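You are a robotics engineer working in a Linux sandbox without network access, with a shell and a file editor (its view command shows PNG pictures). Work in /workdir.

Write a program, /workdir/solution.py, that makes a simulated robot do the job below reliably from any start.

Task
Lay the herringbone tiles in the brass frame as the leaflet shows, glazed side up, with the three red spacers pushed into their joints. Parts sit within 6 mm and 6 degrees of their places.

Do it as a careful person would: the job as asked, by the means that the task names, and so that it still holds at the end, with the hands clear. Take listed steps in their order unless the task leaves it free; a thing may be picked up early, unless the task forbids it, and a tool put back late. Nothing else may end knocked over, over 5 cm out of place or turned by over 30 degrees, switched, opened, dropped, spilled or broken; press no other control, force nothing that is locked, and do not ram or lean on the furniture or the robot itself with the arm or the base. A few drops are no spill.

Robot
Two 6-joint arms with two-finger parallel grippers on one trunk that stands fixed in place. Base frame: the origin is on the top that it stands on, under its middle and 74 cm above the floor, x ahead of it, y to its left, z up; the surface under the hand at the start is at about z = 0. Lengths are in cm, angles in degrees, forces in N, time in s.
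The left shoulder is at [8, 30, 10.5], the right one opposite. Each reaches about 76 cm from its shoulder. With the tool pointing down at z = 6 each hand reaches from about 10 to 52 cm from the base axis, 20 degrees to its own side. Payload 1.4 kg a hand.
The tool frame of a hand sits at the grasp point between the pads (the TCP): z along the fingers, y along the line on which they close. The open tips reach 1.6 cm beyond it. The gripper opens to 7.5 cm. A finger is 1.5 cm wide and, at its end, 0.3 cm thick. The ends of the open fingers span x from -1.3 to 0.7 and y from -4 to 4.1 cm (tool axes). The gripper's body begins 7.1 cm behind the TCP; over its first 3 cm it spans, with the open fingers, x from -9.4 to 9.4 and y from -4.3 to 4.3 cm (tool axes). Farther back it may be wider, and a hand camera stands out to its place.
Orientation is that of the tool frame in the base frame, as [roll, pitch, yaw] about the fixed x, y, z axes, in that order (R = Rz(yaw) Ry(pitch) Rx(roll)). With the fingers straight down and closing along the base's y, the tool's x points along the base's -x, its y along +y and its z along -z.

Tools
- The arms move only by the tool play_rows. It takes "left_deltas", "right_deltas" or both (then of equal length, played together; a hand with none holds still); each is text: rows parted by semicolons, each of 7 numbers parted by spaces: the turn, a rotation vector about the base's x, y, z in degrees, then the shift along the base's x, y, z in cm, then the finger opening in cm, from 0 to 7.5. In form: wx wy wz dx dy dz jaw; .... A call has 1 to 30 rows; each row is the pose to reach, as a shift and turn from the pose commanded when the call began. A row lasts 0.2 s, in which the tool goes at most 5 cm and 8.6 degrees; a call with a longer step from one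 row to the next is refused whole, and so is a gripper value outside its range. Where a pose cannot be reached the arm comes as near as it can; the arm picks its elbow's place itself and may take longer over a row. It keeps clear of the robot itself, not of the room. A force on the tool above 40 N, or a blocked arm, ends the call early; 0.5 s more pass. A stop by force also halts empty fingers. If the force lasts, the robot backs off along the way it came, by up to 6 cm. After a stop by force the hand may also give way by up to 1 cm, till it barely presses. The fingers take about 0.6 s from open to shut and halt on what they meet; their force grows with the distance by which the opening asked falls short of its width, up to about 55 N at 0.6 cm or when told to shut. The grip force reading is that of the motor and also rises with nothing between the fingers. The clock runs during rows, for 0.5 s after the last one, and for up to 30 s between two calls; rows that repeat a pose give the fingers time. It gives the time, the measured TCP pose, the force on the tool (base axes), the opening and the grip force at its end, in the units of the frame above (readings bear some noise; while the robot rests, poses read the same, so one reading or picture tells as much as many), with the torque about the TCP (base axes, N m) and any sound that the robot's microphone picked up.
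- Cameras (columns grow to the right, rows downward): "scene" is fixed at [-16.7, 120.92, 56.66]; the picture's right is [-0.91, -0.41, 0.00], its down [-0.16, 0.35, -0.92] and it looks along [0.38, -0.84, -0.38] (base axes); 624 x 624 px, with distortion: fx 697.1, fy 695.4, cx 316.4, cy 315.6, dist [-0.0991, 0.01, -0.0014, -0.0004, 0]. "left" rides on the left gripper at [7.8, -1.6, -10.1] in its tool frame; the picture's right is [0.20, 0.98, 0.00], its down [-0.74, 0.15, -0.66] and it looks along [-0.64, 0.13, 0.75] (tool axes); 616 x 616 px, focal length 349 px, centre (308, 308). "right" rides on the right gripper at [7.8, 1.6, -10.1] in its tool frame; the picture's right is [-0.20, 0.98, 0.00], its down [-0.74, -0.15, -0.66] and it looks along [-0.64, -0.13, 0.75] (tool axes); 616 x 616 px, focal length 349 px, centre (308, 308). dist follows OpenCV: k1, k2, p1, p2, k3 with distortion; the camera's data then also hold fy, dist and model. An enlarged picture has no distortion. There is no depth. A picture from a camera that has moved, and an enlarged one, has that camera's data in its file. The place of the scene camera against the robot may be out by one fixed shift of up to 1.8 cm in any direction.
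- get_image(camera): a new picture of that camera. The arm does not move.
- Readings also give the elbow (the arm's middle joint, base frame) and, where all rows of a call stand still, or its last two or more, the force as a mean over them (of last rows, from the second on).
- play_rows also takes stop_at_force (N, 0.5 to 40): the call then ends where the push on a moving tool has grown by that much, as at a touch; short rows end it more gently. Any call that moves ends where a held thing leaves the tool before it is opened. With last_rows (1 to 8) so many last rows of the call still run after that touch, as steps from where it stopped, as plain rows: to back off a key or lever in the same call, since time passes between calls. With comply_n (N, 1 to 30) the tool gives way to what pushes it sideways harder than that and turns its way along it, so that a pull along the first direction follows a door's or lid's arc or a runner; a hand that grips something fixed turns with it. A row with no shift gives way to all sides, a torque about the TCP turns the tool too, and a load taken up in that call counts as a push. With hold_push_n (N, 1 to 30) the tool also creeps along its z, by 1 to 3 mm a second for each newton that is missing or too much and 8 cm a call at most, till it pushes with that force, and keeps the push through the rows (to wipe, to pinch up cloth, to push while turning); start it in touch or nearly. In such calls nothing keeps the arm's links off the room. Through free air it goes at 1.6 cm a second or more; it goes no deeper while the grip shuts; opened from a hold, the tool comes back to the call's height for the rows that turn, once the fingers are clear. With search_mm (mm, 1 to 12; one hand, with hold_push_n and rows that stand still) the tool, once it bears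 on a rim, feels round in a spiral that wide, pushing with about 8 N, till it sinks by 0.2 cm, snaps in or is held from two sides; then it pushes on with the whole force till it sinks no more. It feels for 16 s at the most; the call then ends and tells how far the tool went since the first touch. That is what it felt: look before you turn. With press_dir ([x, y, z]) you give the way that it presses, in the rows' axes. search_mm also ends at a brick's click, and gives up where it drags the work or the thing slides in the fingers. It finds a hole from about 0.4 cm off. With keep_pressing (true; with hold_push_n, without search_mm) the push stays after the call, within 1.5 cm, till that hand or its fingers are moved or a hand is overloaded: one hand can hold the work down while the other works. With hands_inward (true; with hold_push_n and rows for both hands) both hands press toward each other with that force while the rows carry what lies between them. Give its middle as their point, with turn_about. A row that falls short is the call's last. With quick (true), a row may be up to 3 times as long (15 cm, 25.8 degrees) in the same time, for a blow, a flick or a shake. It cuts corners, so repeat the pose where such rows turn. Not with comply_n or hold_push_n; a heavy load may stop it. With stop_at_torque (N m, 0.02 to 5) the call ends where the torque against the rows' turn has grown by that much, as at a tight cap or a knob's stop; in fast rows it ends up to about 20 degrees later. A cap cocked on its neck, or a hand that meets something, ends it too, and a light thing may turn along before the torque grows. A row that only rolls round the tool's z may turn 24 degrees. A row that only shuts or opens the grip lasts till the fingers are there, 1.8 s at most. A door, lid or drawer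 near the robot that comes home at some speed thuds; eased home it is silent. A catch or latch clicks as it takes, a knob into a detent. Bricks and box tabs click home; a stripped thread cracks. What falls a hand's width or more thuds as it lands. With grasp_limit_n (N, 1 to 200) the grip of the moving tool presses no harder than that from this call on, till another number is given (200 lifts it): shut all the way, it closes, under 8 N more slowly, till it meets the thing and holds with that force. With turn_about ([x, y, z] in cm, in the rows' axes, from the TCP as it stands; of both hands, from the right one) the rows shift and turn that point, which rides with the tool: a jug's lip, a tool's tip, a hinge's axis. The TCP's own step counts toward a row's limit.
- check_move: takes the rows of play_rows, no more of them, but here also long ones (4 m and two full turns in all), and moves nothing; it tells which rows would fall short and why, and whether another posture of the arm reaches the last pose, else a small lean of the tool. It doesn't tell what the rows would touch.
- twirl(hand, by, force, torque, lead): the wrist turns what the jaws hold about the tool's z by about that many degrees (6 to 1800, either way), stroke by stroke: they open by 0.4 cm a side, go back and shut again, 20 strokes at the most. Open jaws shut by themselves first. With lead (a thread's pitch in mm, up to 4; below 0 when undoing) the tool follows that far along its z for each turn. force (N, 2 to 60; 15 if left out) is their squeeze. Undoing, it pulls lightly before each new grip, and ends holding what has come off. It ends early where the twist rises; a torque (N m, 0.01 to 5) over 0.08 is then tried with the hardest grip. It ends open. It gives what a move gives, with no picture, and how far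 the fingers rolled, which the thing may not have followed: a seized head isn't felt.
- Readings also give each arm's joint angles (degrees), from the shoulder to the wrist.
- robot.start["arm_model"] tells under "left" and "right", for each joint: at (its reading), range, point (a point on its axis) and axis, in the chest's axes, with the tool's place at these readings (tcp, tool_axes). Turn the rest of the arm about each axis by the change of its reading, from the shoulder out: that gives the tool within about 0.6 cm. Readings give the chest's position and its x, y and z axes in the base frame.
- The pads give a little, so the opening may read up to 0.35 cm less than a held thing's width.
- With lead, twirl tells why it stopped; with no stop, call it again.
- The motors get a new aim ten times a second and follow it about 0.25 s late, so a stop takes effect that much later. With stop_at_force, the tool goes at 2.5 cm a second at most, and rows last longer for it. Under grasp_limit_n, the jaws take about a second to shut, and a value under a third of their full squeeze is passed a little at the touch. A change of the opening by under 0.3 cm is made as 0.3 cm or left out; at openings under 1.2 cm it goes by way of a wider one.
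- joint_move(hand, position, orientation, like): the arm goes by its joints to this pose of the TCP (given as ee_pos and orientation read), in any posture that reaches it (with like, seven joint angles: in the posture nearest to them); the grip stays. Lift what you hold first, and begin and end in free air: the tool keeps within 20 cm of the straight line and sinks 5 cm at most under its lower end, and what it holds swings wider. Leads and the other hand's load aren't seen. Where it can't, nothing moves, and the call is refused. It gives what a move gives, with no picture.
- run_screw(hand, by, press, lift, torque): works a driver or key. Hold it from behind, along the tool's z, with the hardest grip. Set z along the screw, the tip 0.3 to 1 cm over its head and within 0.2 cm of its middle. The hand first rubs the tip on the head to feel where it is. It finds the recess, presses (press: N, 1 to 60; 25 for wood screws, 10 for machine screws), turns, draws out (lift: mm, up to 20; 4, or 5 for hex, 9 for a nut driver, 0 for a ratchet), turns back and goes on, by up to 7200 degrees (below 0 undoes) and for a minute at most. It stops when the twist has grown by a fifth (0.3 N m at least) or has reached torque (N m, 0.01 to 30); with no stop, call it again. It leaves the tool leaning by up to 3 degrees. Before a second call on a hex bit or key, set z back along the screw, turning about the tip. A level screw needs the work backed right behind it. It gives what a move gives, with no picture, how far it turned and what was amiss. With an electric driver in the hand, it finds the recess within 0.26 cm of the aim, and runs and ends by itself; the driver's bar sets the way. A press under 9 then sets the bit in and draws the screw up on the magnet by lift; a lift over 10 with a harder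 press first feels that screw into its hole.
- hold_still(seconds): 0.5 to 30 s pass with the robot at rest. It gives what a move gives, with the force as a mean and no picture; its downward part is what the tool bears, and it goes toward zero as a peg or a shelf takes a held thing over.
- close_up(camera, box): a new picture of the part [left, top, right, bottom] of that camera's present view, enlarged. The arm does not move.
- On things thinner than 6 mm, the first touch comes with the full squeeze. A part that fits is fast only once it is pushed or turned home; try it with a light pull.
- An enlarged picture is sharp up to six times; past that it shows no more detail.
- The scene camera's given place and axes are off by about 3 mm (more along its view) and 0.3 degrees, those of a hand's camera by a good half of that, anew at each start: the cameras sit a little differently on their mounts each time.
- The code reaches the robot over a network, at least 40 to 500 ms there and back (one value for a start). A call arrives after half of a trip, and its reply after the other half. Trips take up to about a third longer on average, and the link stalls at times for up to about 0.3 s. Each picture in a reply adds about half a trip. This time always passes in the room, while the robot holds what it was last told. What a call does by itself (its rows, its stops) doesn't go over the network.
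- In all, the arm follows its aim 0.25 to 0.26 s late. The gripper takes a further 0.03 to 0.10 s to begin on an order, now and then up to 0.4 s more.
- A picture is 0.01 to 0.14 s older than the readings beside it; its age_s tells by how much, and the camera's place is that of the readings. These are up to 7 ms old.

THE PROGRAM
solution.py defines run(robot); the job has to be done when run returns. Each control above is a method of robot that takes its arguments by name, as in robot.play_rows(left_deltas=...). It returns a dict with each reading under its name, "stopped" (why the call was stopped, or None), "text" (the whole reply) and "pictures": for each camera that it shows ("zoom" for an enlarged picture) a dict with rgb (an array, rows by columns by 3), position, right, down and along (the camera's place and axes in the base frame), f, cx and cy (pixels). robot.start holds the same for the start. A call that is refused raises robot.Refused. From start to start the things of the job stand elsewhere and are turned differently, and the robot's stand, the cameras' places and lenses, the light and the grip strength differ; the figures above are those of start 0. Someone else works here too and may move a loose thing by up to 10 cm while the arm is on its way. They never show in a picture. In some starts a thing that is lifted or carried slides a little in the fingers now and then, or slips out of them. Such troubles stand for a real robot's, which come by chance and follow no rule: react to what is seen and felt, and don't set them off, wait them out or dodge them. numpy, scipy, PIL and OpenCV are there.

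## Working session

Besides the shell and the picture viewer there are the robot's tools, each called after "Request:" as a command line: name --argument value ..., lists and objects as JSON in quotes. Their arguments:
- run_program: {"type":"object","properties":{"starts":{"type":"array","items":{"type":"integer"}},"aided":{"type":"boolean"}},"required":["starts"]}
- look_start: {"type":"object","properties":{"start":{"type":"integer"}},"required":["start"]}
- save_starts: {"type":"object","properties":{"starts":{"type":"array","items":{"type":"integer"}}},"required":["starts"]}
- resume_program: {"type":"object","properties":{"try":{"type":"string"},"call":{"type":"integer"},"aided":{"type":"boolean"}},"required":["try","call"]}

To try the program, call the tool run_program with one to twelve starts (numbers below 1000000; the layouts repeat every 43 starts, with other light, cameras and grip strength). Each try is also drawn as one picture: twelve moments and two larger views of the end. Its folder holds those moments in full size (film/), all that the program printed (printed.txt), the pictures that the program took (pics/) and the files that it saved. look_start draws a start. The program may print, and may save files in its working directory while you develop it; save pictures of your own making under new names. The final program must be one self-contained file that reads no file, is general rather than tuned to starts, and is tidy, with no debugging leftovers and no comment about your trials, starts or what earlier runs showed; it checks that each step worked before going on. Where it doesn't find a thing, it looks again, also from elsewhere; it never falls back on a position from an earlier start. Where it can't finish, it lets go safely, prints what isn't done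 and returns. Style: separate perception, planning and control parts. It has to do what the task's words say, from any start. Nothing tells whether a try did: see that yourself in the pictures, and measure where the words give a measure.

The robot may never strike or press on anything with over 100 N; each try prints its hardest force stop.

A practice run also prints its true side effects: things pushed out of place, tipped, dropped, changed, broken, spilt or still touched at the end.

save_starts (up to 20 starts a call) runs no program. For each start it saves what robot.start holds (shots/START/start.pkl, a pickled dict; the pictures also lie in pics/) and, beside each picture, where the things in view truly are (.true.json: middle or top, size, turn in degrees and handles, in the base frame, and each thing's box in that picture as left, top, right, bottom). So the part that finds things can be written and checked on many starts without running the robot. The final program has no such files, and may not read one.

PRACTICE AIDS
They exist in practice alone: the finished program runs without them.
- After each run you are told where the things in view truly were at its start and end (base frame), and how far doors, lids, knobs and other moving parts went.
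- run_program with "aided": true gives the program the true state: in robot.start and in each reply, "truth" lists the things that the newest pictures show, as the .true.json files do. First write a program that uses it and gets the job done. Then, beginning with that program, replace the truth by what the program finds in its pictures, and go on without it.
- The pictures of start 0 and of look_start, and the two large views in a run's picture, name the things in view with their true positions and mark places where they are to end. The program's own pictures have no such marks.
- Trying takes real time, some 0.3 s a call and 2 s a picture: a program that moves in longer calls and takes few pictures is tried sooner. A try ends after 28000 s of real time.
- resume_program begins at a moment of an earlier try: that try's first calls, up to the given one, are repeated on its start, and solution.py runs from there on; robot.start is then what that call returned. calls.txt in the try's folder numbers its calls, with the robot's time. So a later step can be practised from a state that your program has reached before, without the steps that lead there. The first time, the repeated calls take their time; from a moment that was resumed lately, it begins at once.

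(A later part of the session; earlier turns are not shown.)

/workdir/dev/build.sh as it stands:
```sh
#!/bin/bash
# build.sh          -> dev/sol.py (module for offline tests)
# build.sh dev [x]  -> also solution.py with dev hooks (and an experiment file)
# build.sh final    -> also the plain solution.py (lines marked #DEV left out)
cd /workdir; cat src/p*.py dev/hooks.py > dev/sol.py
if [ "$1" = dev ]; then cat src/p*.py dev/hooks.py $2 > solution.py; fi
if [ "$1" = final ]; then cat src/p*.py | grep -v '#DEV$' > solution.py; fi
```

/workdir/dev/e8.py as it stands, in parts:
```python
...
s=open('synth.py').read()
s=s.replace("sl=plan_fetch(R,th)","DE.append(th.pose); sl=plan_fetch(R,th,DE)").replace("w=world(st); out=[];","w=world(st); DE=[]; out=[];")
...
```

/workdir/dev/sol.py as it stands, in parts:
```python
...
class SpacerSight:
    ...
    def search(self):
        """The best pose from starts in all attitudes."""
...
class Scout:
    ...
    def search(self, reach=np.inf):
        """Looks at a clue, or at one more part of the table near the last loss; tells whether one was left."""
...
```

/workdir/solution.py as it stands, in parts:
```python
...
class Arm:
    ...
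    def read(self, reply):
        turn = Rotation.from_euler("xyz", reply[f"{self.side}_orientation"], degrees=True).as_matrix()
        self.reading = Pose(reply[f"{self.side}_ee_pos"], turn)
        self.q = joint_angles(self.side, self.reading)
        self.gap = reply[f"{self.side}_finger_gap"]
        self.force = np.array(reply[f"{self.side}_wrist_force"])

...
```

View /workdir/dev/m.png

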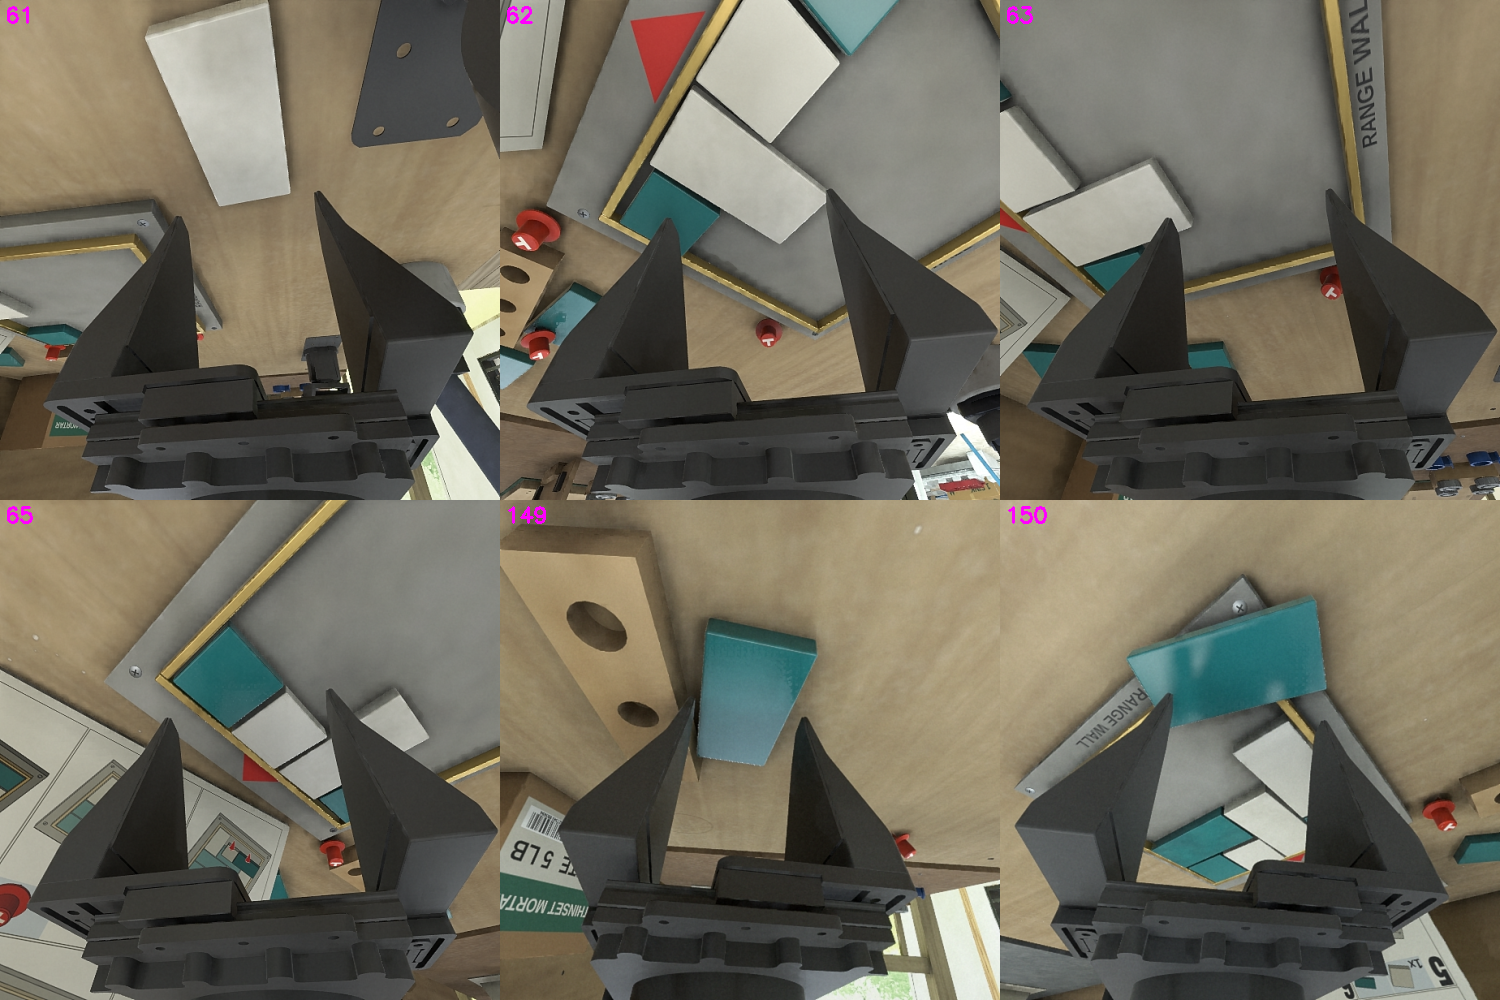

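```bash
cd /workdir; dev/build.sh final; awk 'length>120' solution.py | wc -l; grep -n "DEV\|note(\|truth\|open(" solution.py | head; python dev/unused.py; python -c "import ast;ast.parse(open('solution.py').read())"; cp solution.py final_v3.py; md5sum solution.py; wc -l solution.py; diff final_v2.py solution.py
```

```text
0
unused local edges fine 666
9f11bc15b6e2fb40a08b6123b56a578d  solution.py
3289 solution.py
1256a1257,1258
>         # What may be missing tiles, though they haven't shown whole; each with the camera places tried.
>         self.clues = {}
1304a1307,1310
>         self.suspect(point)
> 
>     def suspect(self, point):
>         """Notes that whatever is missing should be sought near a point first."""
1343a1350
>         self.unseen &= heights(self.board, TABLE_CELLS) == 0
1395a1403
>         self.clues = {clue: eyes for clue, eyes in self.clues.items() if wanted and not among(clue, self.tiles)}
1402a1411
>         """Notes where a picture would show a loose part; on the grey board it takes a look of its own."""
1405a1415
>         shown &= heights(self.board, TABLE_CELLS) == 0
1461c1471,1474
<             for tile in find_tiles(camera, colour, mask, unknown, face_level, wanted if self.surveyed else []):
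---
>             found = find_tiles(camera, colour, mask, unknown, face_level, wanted if self.surveyed else [])
>             found += [Tile(colour, clue.long, clue.pose) for clue in self.clues
>                       if clue.colour == colour and in_sight(view, clue) and not among(clue, found + self.tiles)]
>             for tile in found:
1473,1474c1486,1489
<                     else:
<                         self.belief.remove(tile)
---
>                         continue
>                     if any(colour in kind for kind in wanted) and plain_view(camera, tile.pose.p):
>                         self.note_clue(view, tile, seen + new, blockers)
>                     self.belief.remove(tile)
1476a1492,1497
>     def note_clue(self, view, tile, seen, blockers):
>         """Keeps a rejected tile in mind if as much of it shows as would do for a known one."""
>         tile.sightings = 1
>         if not among(tile, [*self.tiles, *self.clues]) and self.bring_to_rest(view, tile, seen, blockers):
>             self.clues[tile] = []
> 
1609a1631,1636
> def among(tile, others):
>     """Whether another tile of the same colour lies about where a tile does."""
>     return any(other is not tile and other.colour == tile.colour and norm((other.pose.p - tile.pose.p)[:2]) < 3
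>                for other in others)
> 
> 
2883c2910
<         self.surveys = 0
---
>         self.surveys, self.review_eyes = 0, []
2956c2983
<         """Looks at one more part of the table, near the last loss; tells whether one was left."""
---
>         """Looks at a clue, or at one more part of the table near the last loss; tells whether one was left."""
2957a2985,2988
>         for clue, eyes in world.clues.items():
>             if len(eyes) < 3 and (arm := self.go_to_view(clue.pose.apply(clue.face(-1)), eyes)):
>                 self.rig.look(arm)
>                 return True
2974,2976c3005,3009
<         """Looks over some points anew, and measures the things that are taken to lie there."""
<         eyes, unseen = [], list(things)
<         while len(eyes) < 2 and (arm := self.go_to_view(points, eyes)):
---
>         """Looks over some points from a new side, and measures the things that are taken to lie there."""
>         unseen, self.review_eyes = list(things), self.review_eyes[-2:]
>         for _ in range(2):
>             if not (arm := self.go_to_view(points, self.review_eyes)):
>                 break
3140c3173
<             self.world.unseen[:], self.world.decoys = True, []
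---
>             self.world.unseen[:], self.world.decoys, self.world.clues = True, [], {}
3223,3226c3256
<             self.attempts[place] += 1
<             fit = self.hands.lay if isinstance(thing, Tile) else self.hands.insert
<             fit(arm, plan.target, lambda: self.panel.goal_like(place, plan.target))
<             del self.nudges[place]
---
>             self.put_in(arm, place, plan.target)
3231a3262,3272
> 
>     def put_in(self, arm, place, target):
>         """Puts the held thing into its place; if it won't go, a missing part may be in the way."""
>         self.attempts[place] += 1
>         fit = self.hands.lay if isinstance(arm.held, Tile) else self.hands.insert
>         try:
>             fit(arm, target, lambda: self.panel.goal_like(place, target))
>         except Setback:
>             self.world.suspect(target.p)
>             raise
>         del self.nudges[place]
```

Request:
run_program --starts '[19019,20020,21021,22022,23023,24024]' --aided false

```text
start 19019: the program ran to its end; ended at 954 s after 731 calls; force stops 0; side effects: none; picture: runs/040_start19019/film.png
truly, at the start (base frame, cm): long teal tile middle [33.3, -5.5, 0.6], turned 5.0 degrees; long teal tile middle [58.2, -6.9, 0.6], turned -134.0 degrees; long teal tile middle [19.8, -4.1, 0.6], turned 98.0 degrees; square teal tile middle [32.6, 5.2, 0.6], turned -84.0 degrees; square teal tile middle [41.2, 7.8, 0.6], turned -130.0 degrees; long white tile middle [36.5, -47.6, 0.6], turned 60.0 degrees; long white tile middle [13.2, -59.0, 0.6], turned 118.0 degrees; long white tile middle [47.7, -61.8, 0.6], turned 106.0 degrees; square white tile middle [46.3, -46.0, 0.6], turned -133.0 degrees; square white tile middle [31.0, -71.4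, 0.6], turned -33.0 degrees; red tile spacer middle [55.5, -1.8, 1.4], turned -156.0 degrees; red tile spacer middle [49.9, 12.6, 1.2], turned 35.0 degrees; red tile spacer middle [34.1, 12.2, 1.2], turned -175.0 degrees; leaflet middle [65.2, -37.1, 13.3], turned -89.0 degrees; thinset carton middle [67.0, 21.0, 7.0], turned -82.0 degrees; toe kick clip middle [14.6, 59.9, 1.2], turned -84.0 degrees
truly, at the end (base frame, cm): long teal tile middle [32.5, -24.9, 1.8], turned 90.0 degrees; long teal tile middle [27.5, -19.8, 1.8], turned 91.0 degrees; long teal tile middle [37.7, -30.1, 1.8], turned 90.0 degrees; square teal tile middle [42.7, -17.3, 1.8], turned -88.0 degrees; square teal tile middle [42.7, -32.5, 1.8], turned -180.0 degrees; long white tile middle [40.2, -22.5, 1.8], turned 1.0 degrees; long white tile middle [35.1, -17.3, 1.8], turned 180.0 degrees; long white tile middle [30.1, -32.7, 1.8], turned -180.0 degrees; square white tile middle [42.8, -27.6, 1.8], turned -90.0 degrees; square white tile middle [27.5, -27.5, 1.8], turned -2.0 degrees; red tile spacer middle [40.2, -20.0, 3.0], turned 1.0 degrees; red tile spacer middle [30.0, -30.0, 3.0], turned 0.0 degrees; red tile spacer middle [35.1, -25.1, 3.0], turned -90.0 degrees; toe kick clip middle [14.6, 59.9, 1.2], turned -84.0 degrees
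Done: the ten tiles are laid and the three spacers are in their joints.

start 20020: the program ran to its end; ended at 1081 s after 858 calls; force stops 0; side effects: none; picture: runs/040_start20020/film.png
truly, at the start (base frame, cm): long teal tile middle [33.0, 3.4, 0.6], turned -60.0 degrees; long teal tile middle [21.8, 31.3, 0.6], turned -8.0 degrees; long teal tile middle [16.2, 18.5, 0.6], turned -38.0 degrees; square teal tile middle [45.5, 29.3, 0.6], turned 167.0 degrees; square teal tile middle [36.3, 14.8, 0.6], turned -155.0 degrees; long white tile middle [16.7, -28.9, 0.6], turned 111.0 degrees; long white tile middle [17.3, -47.8, 0.6], turned -16.0 degrees; long white tile middle [41.1, -59.2, 0.6], turned -59.0 degrees; square white tile middle [18.4, -60.7, 0.6], turned 135.0 degrees; square white tile middle [45.6, -35.4, 0.6], turned 99.0 degrees; red tile spacer middle [39.0, 27.3, 1.4], turned 53.0 degrees; red tile spacer middle [58.6, 8.1, 1.2], turned 74.0 degrees; red tile spacer middle [39.4, -0.5, 1.2], turned -95.0 degrees; leaflet middle [61.4, -24.1, 13.3], turned -93.0 degrees; thinset carton middle [67.0, 31.0, 7.0], turned -82.0 degrees
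truly, at the end (base frame, cm): long teal tile middle [37.6, -20.2, 1.8], turned -90.0 degrees; long teal tile middle [27.4, -10.0, 1.8], turned -89.0 degrees; long teal tile middle [32.5, -15.0, 1.8], turned -90.0 degrees; square teal tile middle [42.5, -22.6, 1.8], turned -180.0 degrees; square teal tile middle [42.8, -7.3, 1.8], turned -180.0 degrees; long white tile middle [29.9, -22.6, 1.8], turned -179.0 degrees; long white tile middle [40.1, -12.5, 1.8], turned 0.0 degrees; long white tile middle [35.1, -7.4, 1.8], turned 0.0 degrees; square white tile middle [27.5, -17.4, 1.8], turned 179.0 degrees; square white tile middle [42.7, -17.4, 1.8], turned 90.0 degrees; red tile spacer middle [30.0, -20.1, 3.0], turned 0.0 degrees; red tile spacer middle [40.2, -10.0, 3.0], turned 0.0 degrees; red tile spacer middle [35.0, -15.1, 3.0], turned -90.0 degrees; toe kick clip middle [5.1, 70.0, 1.2], turned -90.0 degrees
Done: the ten tiles are laid and the three spacers are in their joints.

start 21021: the program ran to its end; ended at 1021 s after 811 calls; force stops 0; side effects: none; picture: runs/040_start21021/film.png
truly, at the start (base frame, cm): long teal tile middle [20.7, 23.8, 0.6], turned -44.0 degrees; long teal tile middle [15.0, 49.8, 0.6], turned -165.0 degrees; long teal tile middle [46.3, 53.3, 0.6], turned -7.0 degrees; square teal tile middle [36.1, 34.1, 0.6], turned -42.0 degrees; square teal tile middle [27.1, 37.0, 0.6], turned -2.0 degrees; long white tile middle [18.1, -31.2, 0.6], turned 7.0 degrees; long white tile middle [40.7, -32.2, 0.6], turned 171.0 degrees; long white tile middle [32.5, -13.1, 0.6], turned -7.0 degrees; square white tile middle [47.6, -18.3, 0.6], turned 17.0 degrees; red tile spacer middle [54.2, 29.6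, 1.4], turned 17.0 degrees; red tile spacer middle [53.5, 14.6, 1.2], turned 91.0 degrees; leaflet middle [64.0, -9.2, 13.3], turned -88.0 degrees; thinset carton middle [67.0, 51.0, 7.0], turned -82.0 degrees
truly, at the end (base frame, cm): long teal tile middle [27.3, 10.0, 1.8], turned -89.0 degrees; long teal tile middle [32.5, 5.0, 1.8], turned 90.0 degrees; long teal tile middle [37.6, -0.1, 1.8], turned -91.0 degrees; square teal tile middle [42.7, 12.6, 1.8], turned -89.0 degrees; square teal tile middle [42.6, -2.7, 1.8], turned -90.0 degrees; long white tile middle [29.9, -2.7, 1.8], turned 1.0 degrees; long white tile middle [34.9, 12.5, 1.8], turned -179.0 degrees; long white tile middle [40.1, 7.5, 1.8], turned 0.0 degrees; square white tile middle [27.5, 2.4, 1.8], turned 0.0 degrees; square white tile middle [42.8, 2.5, 1.8], turned 0.0 degrees; red tile spacer middle [35.0, 5.0, 3.0], turned -89.0 degrees; red tile spacer middle [40.1, 10.0, 3.0], turned 0.0 degrees; red tile spacer middle [30.0, -0.1, 3.0], turned 0.0 degrees
Done: the ten tiles are laid and the three spacers are in their joints.

start 22022: the program ran to its end; ended at 1710 s after 1140 calls; force stops 0; side effects: none; picture: runs/040_start22022/film.png
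truly, at the start (base frame, cm): long teal tile middle [34.9, 16.4, 0.6], turned -138.0 degrees; long teal tile middle [44.2, 28.2, 0.6], turned 3.0 degrees; long teal tile middle [15.0, 16.8, 0.6], turned 67.0 degrees; square teal tile middle [31.0, 31.0, 0.6], turned -37.0 degrees; square teal tile middle [17.4, 4.2, 0.6], turned -135.0 degrees; long white tile middle [33.9, -36.0, 0.6], turned -51.0 degrees; long white tile middle [15.9, -17.8, 0.6], turned -82.0 degrees; long white tile middle [29.8, -47.3, 0.6], turned 160.0 degrees; square white tile middle [21.0, -34.0, 0.6], turned 52.0 degrees; square white tile middle [45.5, -33.0, 0.6], turned -42.0 degrees; red tile spacer middle [27.0, 0.2, 1.4], turned -158.0 degrees; red tile spacer middle [54.6, 7.4, 1.2], turned 94.0 degrees; red tile spacer middle [43.3, 6.4, 1.2], turned 165.0 degrees; leaflet middle [63.8, -27.9, 13.3], turned -86.0 degrees; thinset carton middle [67.0, 31.0, 7.0], turned -82.0 degrees
truly, at the end (base frame, cm): long teal tile middle [27.4, -9.9, 1.8], turned 91.0 degrees; long teal tile middle [32.4, -15.0, 1.8], turned -90.0 degrees; long teal tile middle [37.6, -20.2, 1.8], turned 90.0 degrees; square teal tile middle [42.6, -22.6, 1.8], turned 90.0 degrees; square teal tile middle [42.8, -7.4, 1.8], turned 90.0 degrees; long white tile middle [29.9, -22.6, 1.8], turned -1.0 degrees; long white tile middle [35.1, -7.5, 1.8], turned 180.0 degrees; long white tile middle [40.2, -12.6, 1.8], turned 180.0 degrees; square white tile middle [27.3, -17.4, 1.8], turned 89.0 degrees; square white tile middle [42.8, -17.6, 1.8], turned 0.0 degrees; red tile spacer middle [40.3, -10.0, 3.0], turned 0.0 degrees; red tile spacer middle [29.8, -20.1, 3.0], turned 0.0 degrees; red tile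 spacer middle [34.9, -15.1, 3.0], turned -91.0 degrees
Done: the ten tiles are laid and the three spacers are in their joints.

start 23023: the program ran to its end; ended at 977 s after 770 calls; force stops 0; side effects: none; picture: runs/040_start23023/film.png
truly, at the start (base frame, cm): long teal tile middle [26.8, 5.3, 0.6], turned 99.0 degrees; long teal tile middle [62.2, 15.0, 0.6], turned 44.0 degrees; long teal tile middle [19.3, 29.2, 0.6], turned 50.0 degrees; square teal tile middle [34.9, 24.0, 0.6], turned -109.0 degrees; square teal tile middle [15.4, 11.1, 0.6], turned -76.0 degrees; long white tile middle [31.3, -33.9, 0.6], turned 88.0 degrees; long white tile middle [14.3, -46.7, 0.6], turned -15.0 degrees; long white tile middle [41.2, -60.9, 0.6], turned 156.0 degrees; square white tile middle [55.6, -45.0, 0.6], turned 45.0 degrees; square white tile middle [46.5, -41.2, 0.6], turned -142.0 degrees; red tile spacer middle [36.7, -19.0, 2.7], turned -24.0 degrees; red tile spacer middle [40.8, -10.6, 2.7], turned 86.0 degrees; red tile spacer middle [38.5, 5.0, 1.4], turned -65.0 degrees; leaflet middle [62.3, -15.4, 13.3], turned -86.0 degrees; thinset carton middle [67.0, 31.0, 7.0], turned -82.0 degrees
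truly, at the end (base frame, cm): long teal tile middle [37.6, -20.2, 1.8], turned 90.0 degrees; long teal tile middle [27.4, -9.9, 1.8], turned -90.0 degrees; long teal tile middle [32.5, -15.0, 1.8], turned -90.0 degrees; square teal tile middle [42.7, -22.5, 1.8], turned -179.0 degrees; square teal tile middle [42.6, -7.3, 1.8], turned 180.0 degrees; long white tile middle [40.1, -12.5, 1.8], turned 1.0 degrees; long white tile middle [35.0, -7.4, 1.8], turned 0.0 degrees; long white tile middle [30.0, -22.6, 1.8], turned 180.0 degrees; square white tile middle [27.4, -17.5, 1.8], turned 90.0 degrees; square white tile middle [42.7, -17.5, 1.8], turned -90.0 degrees; red tile spacer middle [35.0, -15.1, 3.0], turned -91.0 degrees; red tile spacer middle [40.1, -9.9, 3.0], turned 1.0 degrees; red tile spacer middle [29.9, -20.1, 3.0], turned 0.0 degrees; toe kick clip middle [5.1, 70.0, 1.2], turned -90.0 degrees
Done: the ten tiles are laid and the three spacers are in their joints.

start 24024: the program ran to its end; ended at 1168 s after 938 calls; force stops 0; side effects: none; picture: runs/040_start24024/film.png
truly, at the start (base frame, cm): long teal tile middle [37.9, 14.9, 0.6], turned 167.0 degrees; long teal tile middle [22.8, 16.1, 0.6], turned -105.0 degrees; long teal tile middle [18.9, 39.3, 0.6], turned -58.0 degrees; square teal tile middle [37.4, 32.9, 0.6], turned -78.0 degrees; square teal tile middle [36.8, 24.4, 0.6], turned 179.0 degrees; long white tile middle [43.9, -48.9, 0.6], turned -91.0 degrees; long white tile middle [8.7, -10.4, 0.6], turned 126.0 degrees; long white tile middle [26.4, -48.9, 0.6], turned 141.0 degrees; square white tile middle [23.8, -25.8, 0.6], turned -7.0 degrees; square white tile middle [31.9,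 -27.8, 0.6], turned -10.0 degrees; red tile spacer middle [54.0, 29.6, 1.4], turned 136.0 degrees; red tile spacer middle [31.1, 23.3, 1.2], turned 46.0 degrees; red tile spacer middle [57.9, 20.4, 1.2], turned -21.0 degrees; leaflet middle [61.0, -19.7, 13.3], turned -88.0 degrees; thinset carton middle [67.0, 41.0, 7.0], turned -82.0 degrees
truly, at the end (base frame, cm): long teal tile middle [32.4, -5.1, 1.8], turned 90.0 degrees; long teal tile middle [37.6, -10.3, 1.8], turned -89.0 degrees; long teal tile middle [27.4, 0.0, 1.8], turned -90.0 degrees; square teal tile middle [42.7, -12.6, 1.8], turned -89.0 degrees; square teal tile middle [42.8, 2.6, 1.8], turned 180.0 degrees; long white tile middle [35.1, 2.6, 1.8], turned 0.0 degrees; long white tile middle [30.0, -12.7, 1.8], turned -1.0 degrees; long white tile middle [40.2, -2.5, 1.8], turned 180.0 degrees; square white tile middle [42.8, -7.5, 1.8], turned -90.0 degrees; square white tile middle [27.4, -7.5, 1.8], turned -90.0 degrees; red tile spacer middle [29.9, -10.1, 3.0], turned -1.0 degrees; red tile spacer middle [40.2, 0.0, 3.0], turned 0.0 degrees; red tile spacer middle [35.0, -5.2, 3.0], turned -90.0 degrees; toe kick clip middle [5.1, 80.0, 1.2], turned -90.0 degrees
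Done: the ten tiles are laid and the three spacers are in their joints.
```

```bash
cd /workdir; md5sum solution.py final_v3.py dev/final_v3.py 2>/dev/null; wc -l solution.py; ls
```

```text
9f11bc15b6e2fb40a08b6123b56a578d  solution.py
9f11bc15b6e2fb40a08b6123b56a578d  final_v3.py
3289 solution.py
cases
dev
final_v1.py
final_v2.py
final_v3.py
pics
runs
shots
solution.py
src
src_v13
src_v14
src_v15
src_v16
src_v17
src_v18
src_v19
src_v20
src_v21
src_v22
src_v23
src_v24
src_v25
start0
```

Request:
run_program --starts '[25025,26026,27027,28028,29029,30030]'

```text
start 25025: the program ran to its end; ended at 994 s after 815 calls; force stops 0; side effects: none; picture: runs/041_start25025/film.png
truly, at the start (base frame, cm): long teal tile middle [17.0, -23.6, 0.6], turned 83.0 degrees; long teal tile middle [35.2, 6.7, 0.6], turned 87.0 degrees; long teal tile middle [9.5, -9.3, 0.6], turned 169.0 degrees; square teal tile middle [63.8, -7.1, 0.6], turned -128.0 degrees; square teal tile middle [62.0, 2.2, 0.6], turned -175.0 degrees; long white tile middle [33.8, -43.6, 0.6], turned 129.0 degrees; long white tile middle [4.9, -46.3, 0.6], turned -30.0 degrees; long white tile middle [27.9, -55.8, 0.6], turned 79.0 degrees; square white tile middle [45.3, -41.1, 0.6], turned -123.0 degrees; square white tile middle [17.9, -71.9, 0.6], turned -105.0 degrees; red tile spacer middle [41.1, -24.7, 2.7], turned -119.0 degrees; red tile spacer middle [29.0, 2.0, 1.4], turned 176.0 degrees; red tile spacer middle [38.9, 11.3, 1.2], turned -94.0 degrees; leaflet middle [65.3, -38.1, 13.3], turned -91.0 degrees; thinset carton middle [67.0, 21.0, 7.0], turned -82.0 degrees; toe kick clip middle [14.6, 59.9, 1.2], turned -84.0 degrees
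truly, at the end (base frame, cm): long teal tile middle [37.6, -30.1, 1.8], turned 90.0 degrees; long teal tile middle [27.4, -19.8, 1.8], turned 90.0 degrees; long teal tile middle [32.5, -25.0, 1.8], turned 90.0 degrees; square teal tile middle [42.5, -32.8, 1.8], turned 180.0 degrees; square teal tile middle [42.7, -17.5, 1.8], turned -90.0 degrees; long white tile middle [40.2, -22.5, 1.8], turned 178.0 degrees; long white tile middle [30.0, -32.7, 1.8], turned 0.0 degrees; long white tile middle [35.0, -17.5, 1.8], turned -179.0 degrees; square white tile middle [42.6, -27.7, 1.8], turned -90.0 degrees; square white tile middle [27.4, -27.6, 1.8], turned -90.0 degrees; red tile spacer middle [35.0, -24.9, 3.0], turned -91.0 degrees; red tile spacer middle [29.9, -30.1, 3.0], turned -2.0 degrees; red tile spacer middle [40.2, -20.0, 3.0], turned -2.0 degrees
Done: the ten tiles are laid and the three spacers are in their joints.

start 26026: the program ran to its end; ended at 1040 s after 858 calls; force stops 0; side effects: none; picture: runs/041_start26026/film.png
truly, at the start (base frame, cm): long teal tile middle [19.6, 35.9, 0.6], turned -168.0 degrees; long teal tile middle [39.4, 54.8, 0.6], turned -123.0 degrees; long teal tile middle [29.1, 65.8, 0.6], turned 172.0 degrees; square teal tile middle [37.4, 35.2, 0.6], turned -103.0 degrees; square teal tile middle [54.7, 29.1, 0.6], turned -47.0 degrees; long white tile middle [15.5, 7.0, 0.6], turned -111.0 degrees; long white tile middle [35.7, -3.8, 0.6], turned 5.0 degrees; long white tile middle [13.4, -13.0, 0.6], turned -154.0 degrees; square white tile middle [32.8, -24.8, 0.6], turned 114.0 degrees; square white tile middle [47.9, -25.1, 0.6], turned 17.0 degrees; red tile spacer middle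 [30.5, 39.1, 1.4], turned -121.0 degrees; red tile spacer middle [48.9, 29.1, 1.2], turned -56.0 degrees; red tile spacer middle [40.5, 8.1, 2.7], turned -122.0 degrees; leaflet middle [63.3, -0.8, 13.3], turned -90.0 degrees; thinset carton middle [67.0, 61.0, 7.0], turned -82.0 degrees
truly, at the end (base frame, cm): long teal tile middle [27.4, 20.0, 1.8], turned -90.0 degrees; long teal tile middle [37.5, 10.0, 1.8], turned 89.0 degrees; long teal tile middle [32.5, 15.1, 1.8], turned 90.0 degrees; square teal tile middle [42.6, 22.8, 1.8], turned -180.0 degrees; square teal tile middle [42.4, 7.4, 1.8], turned -90.0 degrees; long white tile middle [40.1, 17.7, 1.8], turned 0.0 degrees; long white tile middle [35.0, 22.7, 1.8], turned 0.0 degrees; long white tile middle [30.0, 7.5, 1.8], turned 180.0 degrees; square white tile middle [42.6, 12.4, 1.8], turned 1.0 degrees; square white tile middle [27.4, 12.6, 1.8], turned 89.0 degrees; red tile spacer middle [29.9, 10.0, 3.0], turned 0.0 degrees; red tile spacer middle [35.0, 15.1, 3.0], turned -90.0 degrees; red tile spacer middle [40.1, 20.2, 3.0], turned 0.0 degrees
Done: the ten tiles are laid and the three spacers are in their joints.

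start 27027: the program ran to its end; ended at 1005 s after 828 calls; force stops 0; side effects: none; picture: runs/041_start27027/film.png
truly, at the start (base frame, cm): long teal tile middle [13.8, 10.0, 0.6], turned 52.0 degrees; long teal tile middle [38.5, 38.2, 0.6], turned -93.0 degrees; long teal tile middle [20.7, 38.7, 0.6], turned -141.0 degrees; square teal tile middle [57.1, 23.4, 0.6], turned 179.0 degrees; square teal tile middle [40.1, 18.3, 0.6], turned -117.0 degrees; long white tile middle [52.5, -47.8, 0.6], turned -7.0 degrees; long white tile middle [24.1, -26.6, 0.6], turned 172.0 degrees; long white tile middle [35.2, -47.6, 0.6], turned -112.0 degrees; square white tile middle [17.9, -34.7, 0.6], turned -171.0 degrees; square white tile middle [48.5, -24.9, 0.6], turned -88.0 degrees; red tile spacer middle [39.7, -10.3, 2.7], turned 29.0 degrees; red tile spacer middle [24.5, 30.3, 1.4], turned 107.0 degrees; red tile spacer middle [42.7, -2.5, 2.7], turned -50.0 degrees; thinset carton middle [67.0, 41.0, 7.0], turned -82.0 degrees; leaflet middle [64.4, -11.1, 13.3], turned -89.0 degrees
truly, at the end (base frame, cm): long teal tile middle [37.6, -10.2, 1.8], turned 90.0 degrees; long teal tile middle [32.6, -5.1, 1.8], turned 91.0 degrees; long teal tile middle [27.5, 0.0, 1.8], turned 91.0 degrees; square teal tile middle [42.7, -12.6, 1.8], turned 1.0 degrees; square teal tile middle [42.7, 2.8, 1.8], turned 179.0 degrees; long white tile middle [30.1, -12.8, 1.8], turned -1.0 degrees; long white tile middle [40.2, -2.5, 1.8], turned -180.0 degrees; square white tile middle [27.4, -7.7, 1.8], turned -88.0 degrees; square white tile middle [42.8, -7.6, 1.8], turned -90.0 degrees; red tile spacer middle [40.0, 0.3, 3.0], turned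 2.0 degrees; red tile spacer middle [30.0, -10.2, 3.0], turned -2.0 degrees; red tile spacer middle [35.1, -5.1, 3.0], turned -90.0 degrees; toe kick clip middle [5.1, 80.0, 1.2], turned -90.0 degrees
Done: the ten tiles are laid and the three spacers are in their joints.

start 28028: the program ran to its end; ended at 1474 s after 1113 calls; force stops 0; side effects: none; picture: runs/041_start28028/film.png
truly, at the start (base frame, cm): long teal tile middle [13.8, 9.7, 0.6], turned 142.0 degrees; long teal tile middle [19.6, 38.4, 0.6], turned -157.0 degrees; long teal tile middle [45.5, 35.0, 0.6], turned -124.0 degrees; square teal tile middle [35.9, 23.5, 0.6], turned 119.0 degrees; square teal tile middle [32.2, 35.6, 0.6], turned 88.0 degrees; long white tile middle [11.5, -14.1, 0.6], turned 101.0 degrees; long white tile middle [31.4, -24.7, 0.6], turned 65.0 degrees; long white tile middle [48.5, -44.2, 0.6], turned -60.0 degrees; square white tile middle [45.5, -26.5, 0.6], turned 115.0 degrees; square white tile middle [37.2, -42.9, 0.6], turned -151.0 degrees; red tile spacer middle [51.5, 33.2, 1.4], turned -156.0 degrees; red tile spacer middle [23.6, 29.7, 1.2], turned 163.0 degrees; red tile spacer middle [33.9, 28.7, 1.5], turned 29.0 degrees; thinset carton middle [67.0, 41.0, 7.0], turned -82.0 degrees; leaflet middle [63.9, -9.2, 13.3], turned -94.0 degrees
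truly, at the end (base frame, cm): long teal tile middle [27.4, 0.1, 1.8], turned 90.0 degrees; long teal tile middle [32.5, -5.0, 1.8], turned 89.0 degrees; long teal tile middle [37.6, -10.1, 1.8], turned 90.0 degrees; square teal tile middle [42.6, -12.6, 1.8], turned 0.0 degrees; square teal tile middle [42.7, 2.6, 1.8], turned 0.0 degrees; long white tile middle [30.0, -12.7, 1.8], turned -1.0 degrees; long white tile middle [40.2, -2.5, 1.8], turned 0.0 degrees; long white tile middle [35.0, 2.6, 1.8], turned 0.0 degrees; square white tile middle [42.7, -7.5, 1.8], turned 90.0 degrees; square white tile middle [27.4, -7.5, 1.8], turned 179.0 degrees; red tile spacer middle [29.9, -10.1, 3.0], turned -2.0 degrees; red tile spacer middle [35.1, -5.0, 3.0], turned -91.0 degrees; red tile spacer middle [40.2, 0.0, 3.0], turned 0.0 degrees; toe kick clip middle [14.6, 79.9, 1.2], turned -84.0 degrees; toe kick clip middle [5.1, 80.0, 1.2], turned -90.0 degrees
Done: the ten tiles are laid and the three spacers are in their joints.

start 29029: the program ran to its end; ended at 669 s after 544 calls; force stops 0; side effects: none; picture: runs/041_start29029/film.png
truly, at the start (base frame, cm): long teal tile middle [11.5, 50.2, 0.6], turned 145.0 degrees; long teal tile middle [28.1, 61.1, 0.6], turned -82.0 degrees; long teal tile middle [17.6, 66.6, 0.6], turned -86.0 degrees; square teal tile middle [30.9, 41.9, 0.6], turned 157.0 degrees; square teal tile middle [37.1, 59.2, 0.6], turned -64.0 degrees; long white tile middle [31.2, 1.4, 0.6], turned -98.0 degrees; long white tile middle [4.8, 12.9, 0.6], turned 33.0 degrees; long white tile middle [24.7, -12.9, 0.6], turned -17.0 degrees; square white tile middle [40.1, -2.1, 0.6], turned 100.0 degrees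; square white tile middle [36.9, -11.7, 0.6], turned -74.0 degrees; red tile spacer middle [48.0, 58.9, 1.4], turned 23.0 degrees; red tile spacer middle [21.1, 47.4, 1.2], turned -54.0 degrees; red tile spacer middle [9.2, 46.2, 1.2], turned -131.0 degrees; leaflet middle [59.5, 12.9, 13.3], turned -88.0 degrees; thinset carton middle [62.0, 66.0, 7.0], turned -82.0 degrees
truly, at the end (base frame, cm): long teal tile middle [22.4, 25.0, 1.8], turned -89.0 degrees; long teal tile middle [32.5, 14.9, 1.8], turned 90.0 degrees; long teal tile middle [27.5, 20.1, 1.8], turned 90.0 degrees; square teal tile middle [37.7, 27.7, 1.8], turned 90.0 degrees; square teal tile middle [37.6, 12.4, 1.8], turned -90.0 degrees; long white tile middle [35.1, 22.5, 1.8], turned 0.0 degrees; long white tile middle [25.0, 12.5, 1.8], turned -180.0 degrees; long white tile middle [29.9, 27.6, 1.8], turned 0.0 degrees; square white tile middle [37.8, 17.4, 1.8], turned 180.0 degrees; square white tile middle [22.3, 17.6, 1.8], turned -89.0 degrees; red tile spacer middle [30.0, 20.0, 3.0], turned -90.0 degrees; red tile spacer middle [35.1, 25.1, 3.0], turned 1.0 degrees; red tile spacer middle [24.9, 15.1, 3.0], turned -1.0 degrees
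Done: the ten tiles are laid and the three spacers are in their joints.

start 30030: the program ran to its end; ended at 971 s after 634 calls; force stops 0; side effects: none; picture: runs/041_start30030/film.png
truly, at the start (base frame, cm): long teal tile middle [14.5, -6.9, 0.6], turned -122.0 degrees; long teal tile middle [10.6, 8.5, 0.6], turned 42.0 degrees; long teal tile middle [60.8, 12.6, 0.6], turned 67.0 degrees; square teal tile middle [34.8, 6.7, 0.6], turned -32.0 degrees; square teal tile middle [35.4, 22.1, 0.6], turned -91.0 degrees; long white tile middle [36.3, -34.6, 0.6], turned 168.0 degrees; long white tile middle [20.1, -39.8, 0.6], turned 161.0 degrees; long white tile middle [14.9, -52.2, 0.6], turned -127.0 degrees; square white tile middle [43.9, -43.7, 0.6], turned 174.0 degrees; square white tile middle [30.6, -48.8, 0.6], turned 9.0 degrees; red tile spacer middle [34.2, 5.3, 2.5], turned -133.0 degrees; red tile spacer middle [40.6, -15.3, 2.7], turned -113.0 degrees; red tile spacer middle [42.7, 9.9, 1.4], turned -25.0 degrees; leaflet middle [62.0, -31.5, 13.3], turned -93.0 degrees; thinset carton middle [67.0, 31.0, 7.0], turned -82.0 degrees
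truly, at the end (base frame, cm): long teal tile middle [32.5, -15.0, 1.8], turned 90.0 degrees; long teal tile middle [27.4, -10.1, 1.8], turned -90.0 degrees; square teal tile middle [42.6, -22.5, 1.8], turned -90.0 degrees; square teal tile middle [42.8, -7.3, 1.8], turned 0.0 degrees; long white tile middle [40.1, -12.4, 1.8], turned -180.0 degrees; long white tile middle [30.1, -22.6, 1.8], turned 179.0 degrees; long white tile middle [35.1, -7.4, 1.8], turned 1.0 degrees; square white tile middle [27.4, -17.5, 1.8], turned 89.0 degrees; square white tile middle [42.6, -17.5, 1.8], turned 180.0 degrees; red tile spacer middle [40.3, -9.8, 3.0], turned 0.0 degrees; red tile spacer middle [29.9, -20.1, 3.0], turned -2.0 degrees; toe kick clip middle [14.6, 69.9, 1.2], turned -84.0 degrees; toe kick clip middle [5.1, 70.0, 1.2], turned -90.0 degrees
Done: the ten tiles are laid and the three spacers are in their joints.
```

View /workdir/runs/041_start30030/film.png

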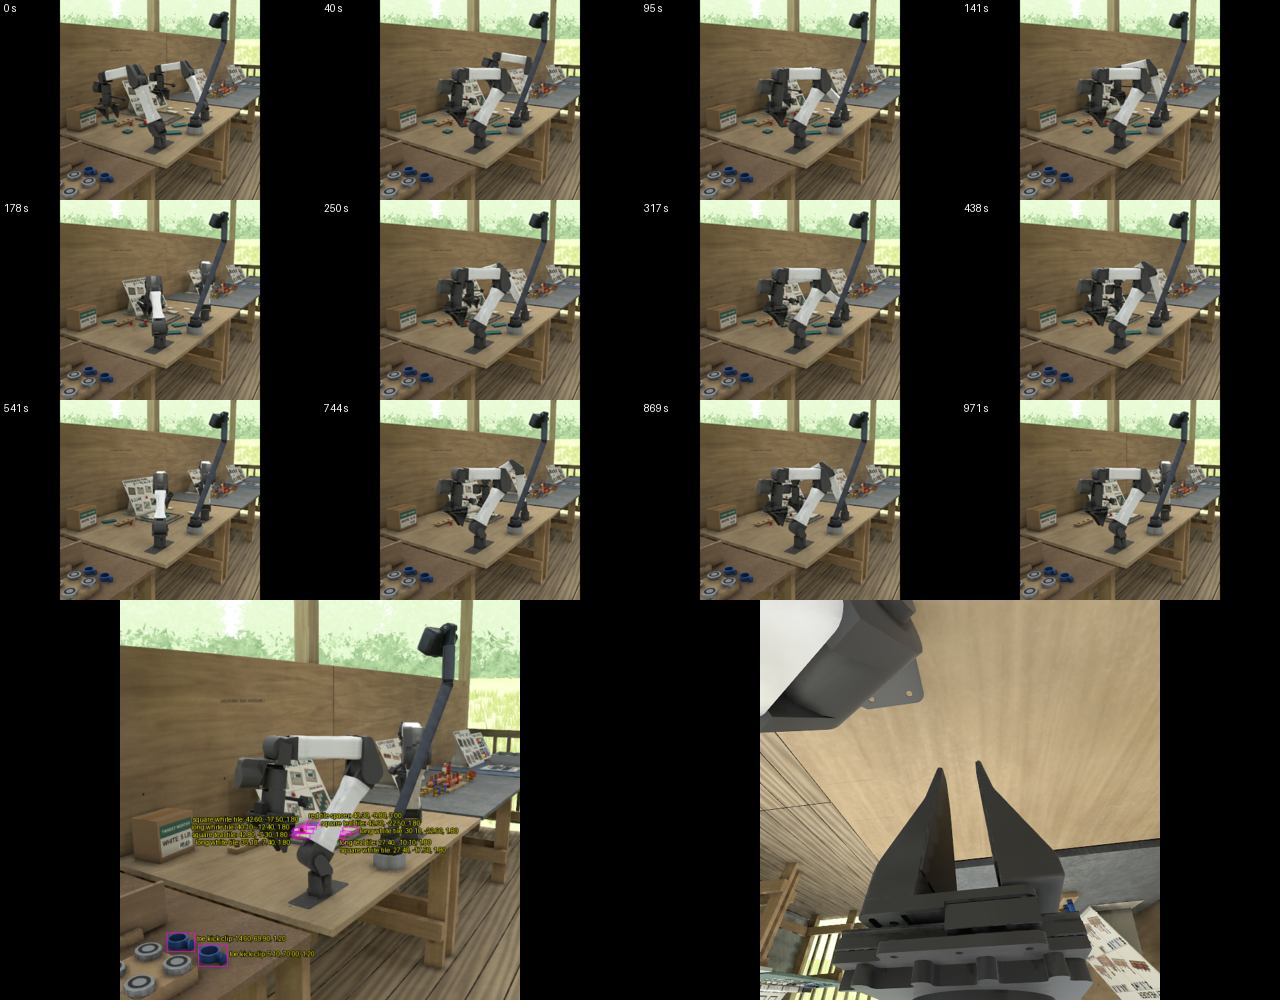

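View /workdir/runs/041_start27027/film.png

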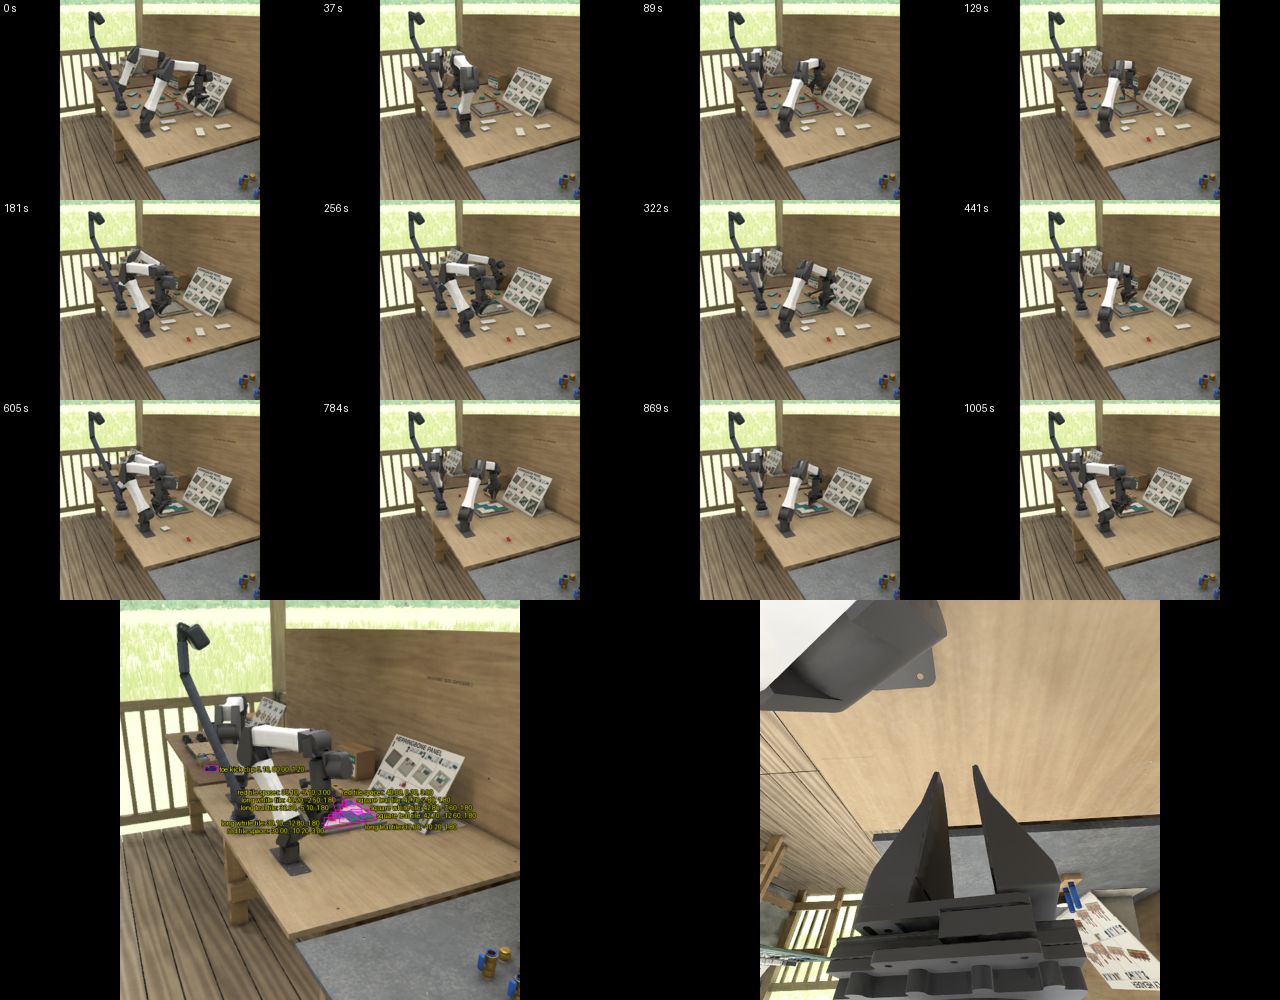

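```bash
cd /workdir/runs; for d in 041_*; do echo $d; cat $d/printed.txt | tail -3; ls $d/pics | tail -6 | tr '\n' ' '; echo; ls $d/film | tr '\n' ' '; echo; done
```

```text
041_start25025
Done: the ten tiles are laid and the three spacers are in their joints.
863_zoom.json 863_zoom.png 864_right.json 864_right.png 865_zoom.json 865_zoom.png 
00_0s.png 01_38s.png 02_97s.png 03_123s.png 04_179s.png 05_248s.png 06_344s.png 07_475s.png 08_652s.png 09_763s.png 10_893s.png 11_994s.png 
041_start26026
Done: the ten tiles are laid and the three spacers are in their joints.
906_zoom.json 906_zoom.png 907_left.json 907_left.png 908_zoom.json 908_zoom.png 
00_0s.png 01_39s.png 02_90s.png 03_132s.png 04_185s.png 05_262s.png 06_327s.png 07_448s.png 08_616s.png 09_801s.png 10_890s.png 11_1040s.png 
041_start27027
Done: the ten tiles are laid and the three spacers are in their joints.
877_zoom.json 877_zoom.png 878_right.json 878_right.png 879_zoom.json 879_zoom.png 
00_0s.png 01_37s.png 02_89s.png 03_129s.png 04_181s.png 05_256s.png 06_322s.png 07_441s.png 08_605s.png 09_784s.png 10_869s.png 11_1005s.png 
041_start28028
Done: the ten tiles are laid and the three spacers are in their joints.
992_right.json 992_right.png 994_right.json 994_right.png 999_right.json 999_right.png 
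00_0s.png 01_42s.png 02_119s.png 03_168s.png 04_238s.png 05_371s.png 06_515s.png 07_785s.png 08_917s.png 09_1072s.png 10_1320s.png 11_1474s.png 
041_start29029
Done: the ten tiles are laid and the three spacers are in their joints.
586_zoom.json 586_zoom.png 587_left.json 587_left.png 588_zoom.json 588_zoom.png 
00_0s.png 01_25s.png 02_50s.png 03_110s.png 04_137s.png 05_173s.png 06_216s.png 07_270s.png 08_337s.png 09_462s.png 10_571s.png 11_669s.png 
041_start30030
Done: the ten tiles are laid and the three spacers are in their joints.
680_zoom.json 680_zoom.png 682_right.json 682_right.png 683_zoom.json 683_zoom.png 
00_0s.png 01_40s.png 02_95s.png 03_141s.png 04_178s.png 05_250s.png 06_317s.png 07_438s.png 08_541s.png 09_744s.png 10_869s.png 11_971s.png 
```

```bash
cd /workdir/runs; python3 - <<'E'
import glob,os,re
from PIL import Image, ImageDraw
ds=sorted(glob.glob('040_*'))+sorted(glob.glob('041_*'))
S=400
for name,group in (('a',ds[:6]),('b',ds[6:])):
    M=Image.new('RGB',(S*3,S*2))
    for i,d in enumerate(group):
        ps=sorted([p for p in glob.glob(d+'/pics/*.png') if re.search('(left|right)',p)],key=lambda p:int(os.path.basename(p).split('_')[0]))
        im=Image.open(ps[-1]).convert('RGB').resize((S,S))
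        ImageDraw.Draw(im).text((4,4),d+' '+os.path.basename(ps[-1]),fill=(255,255,0))
        M.paste(im,((i%3)*S,(i//3)*S))
    M.save('/tmp/end_%s.png'%name)
E
```

```text
(no output)
```

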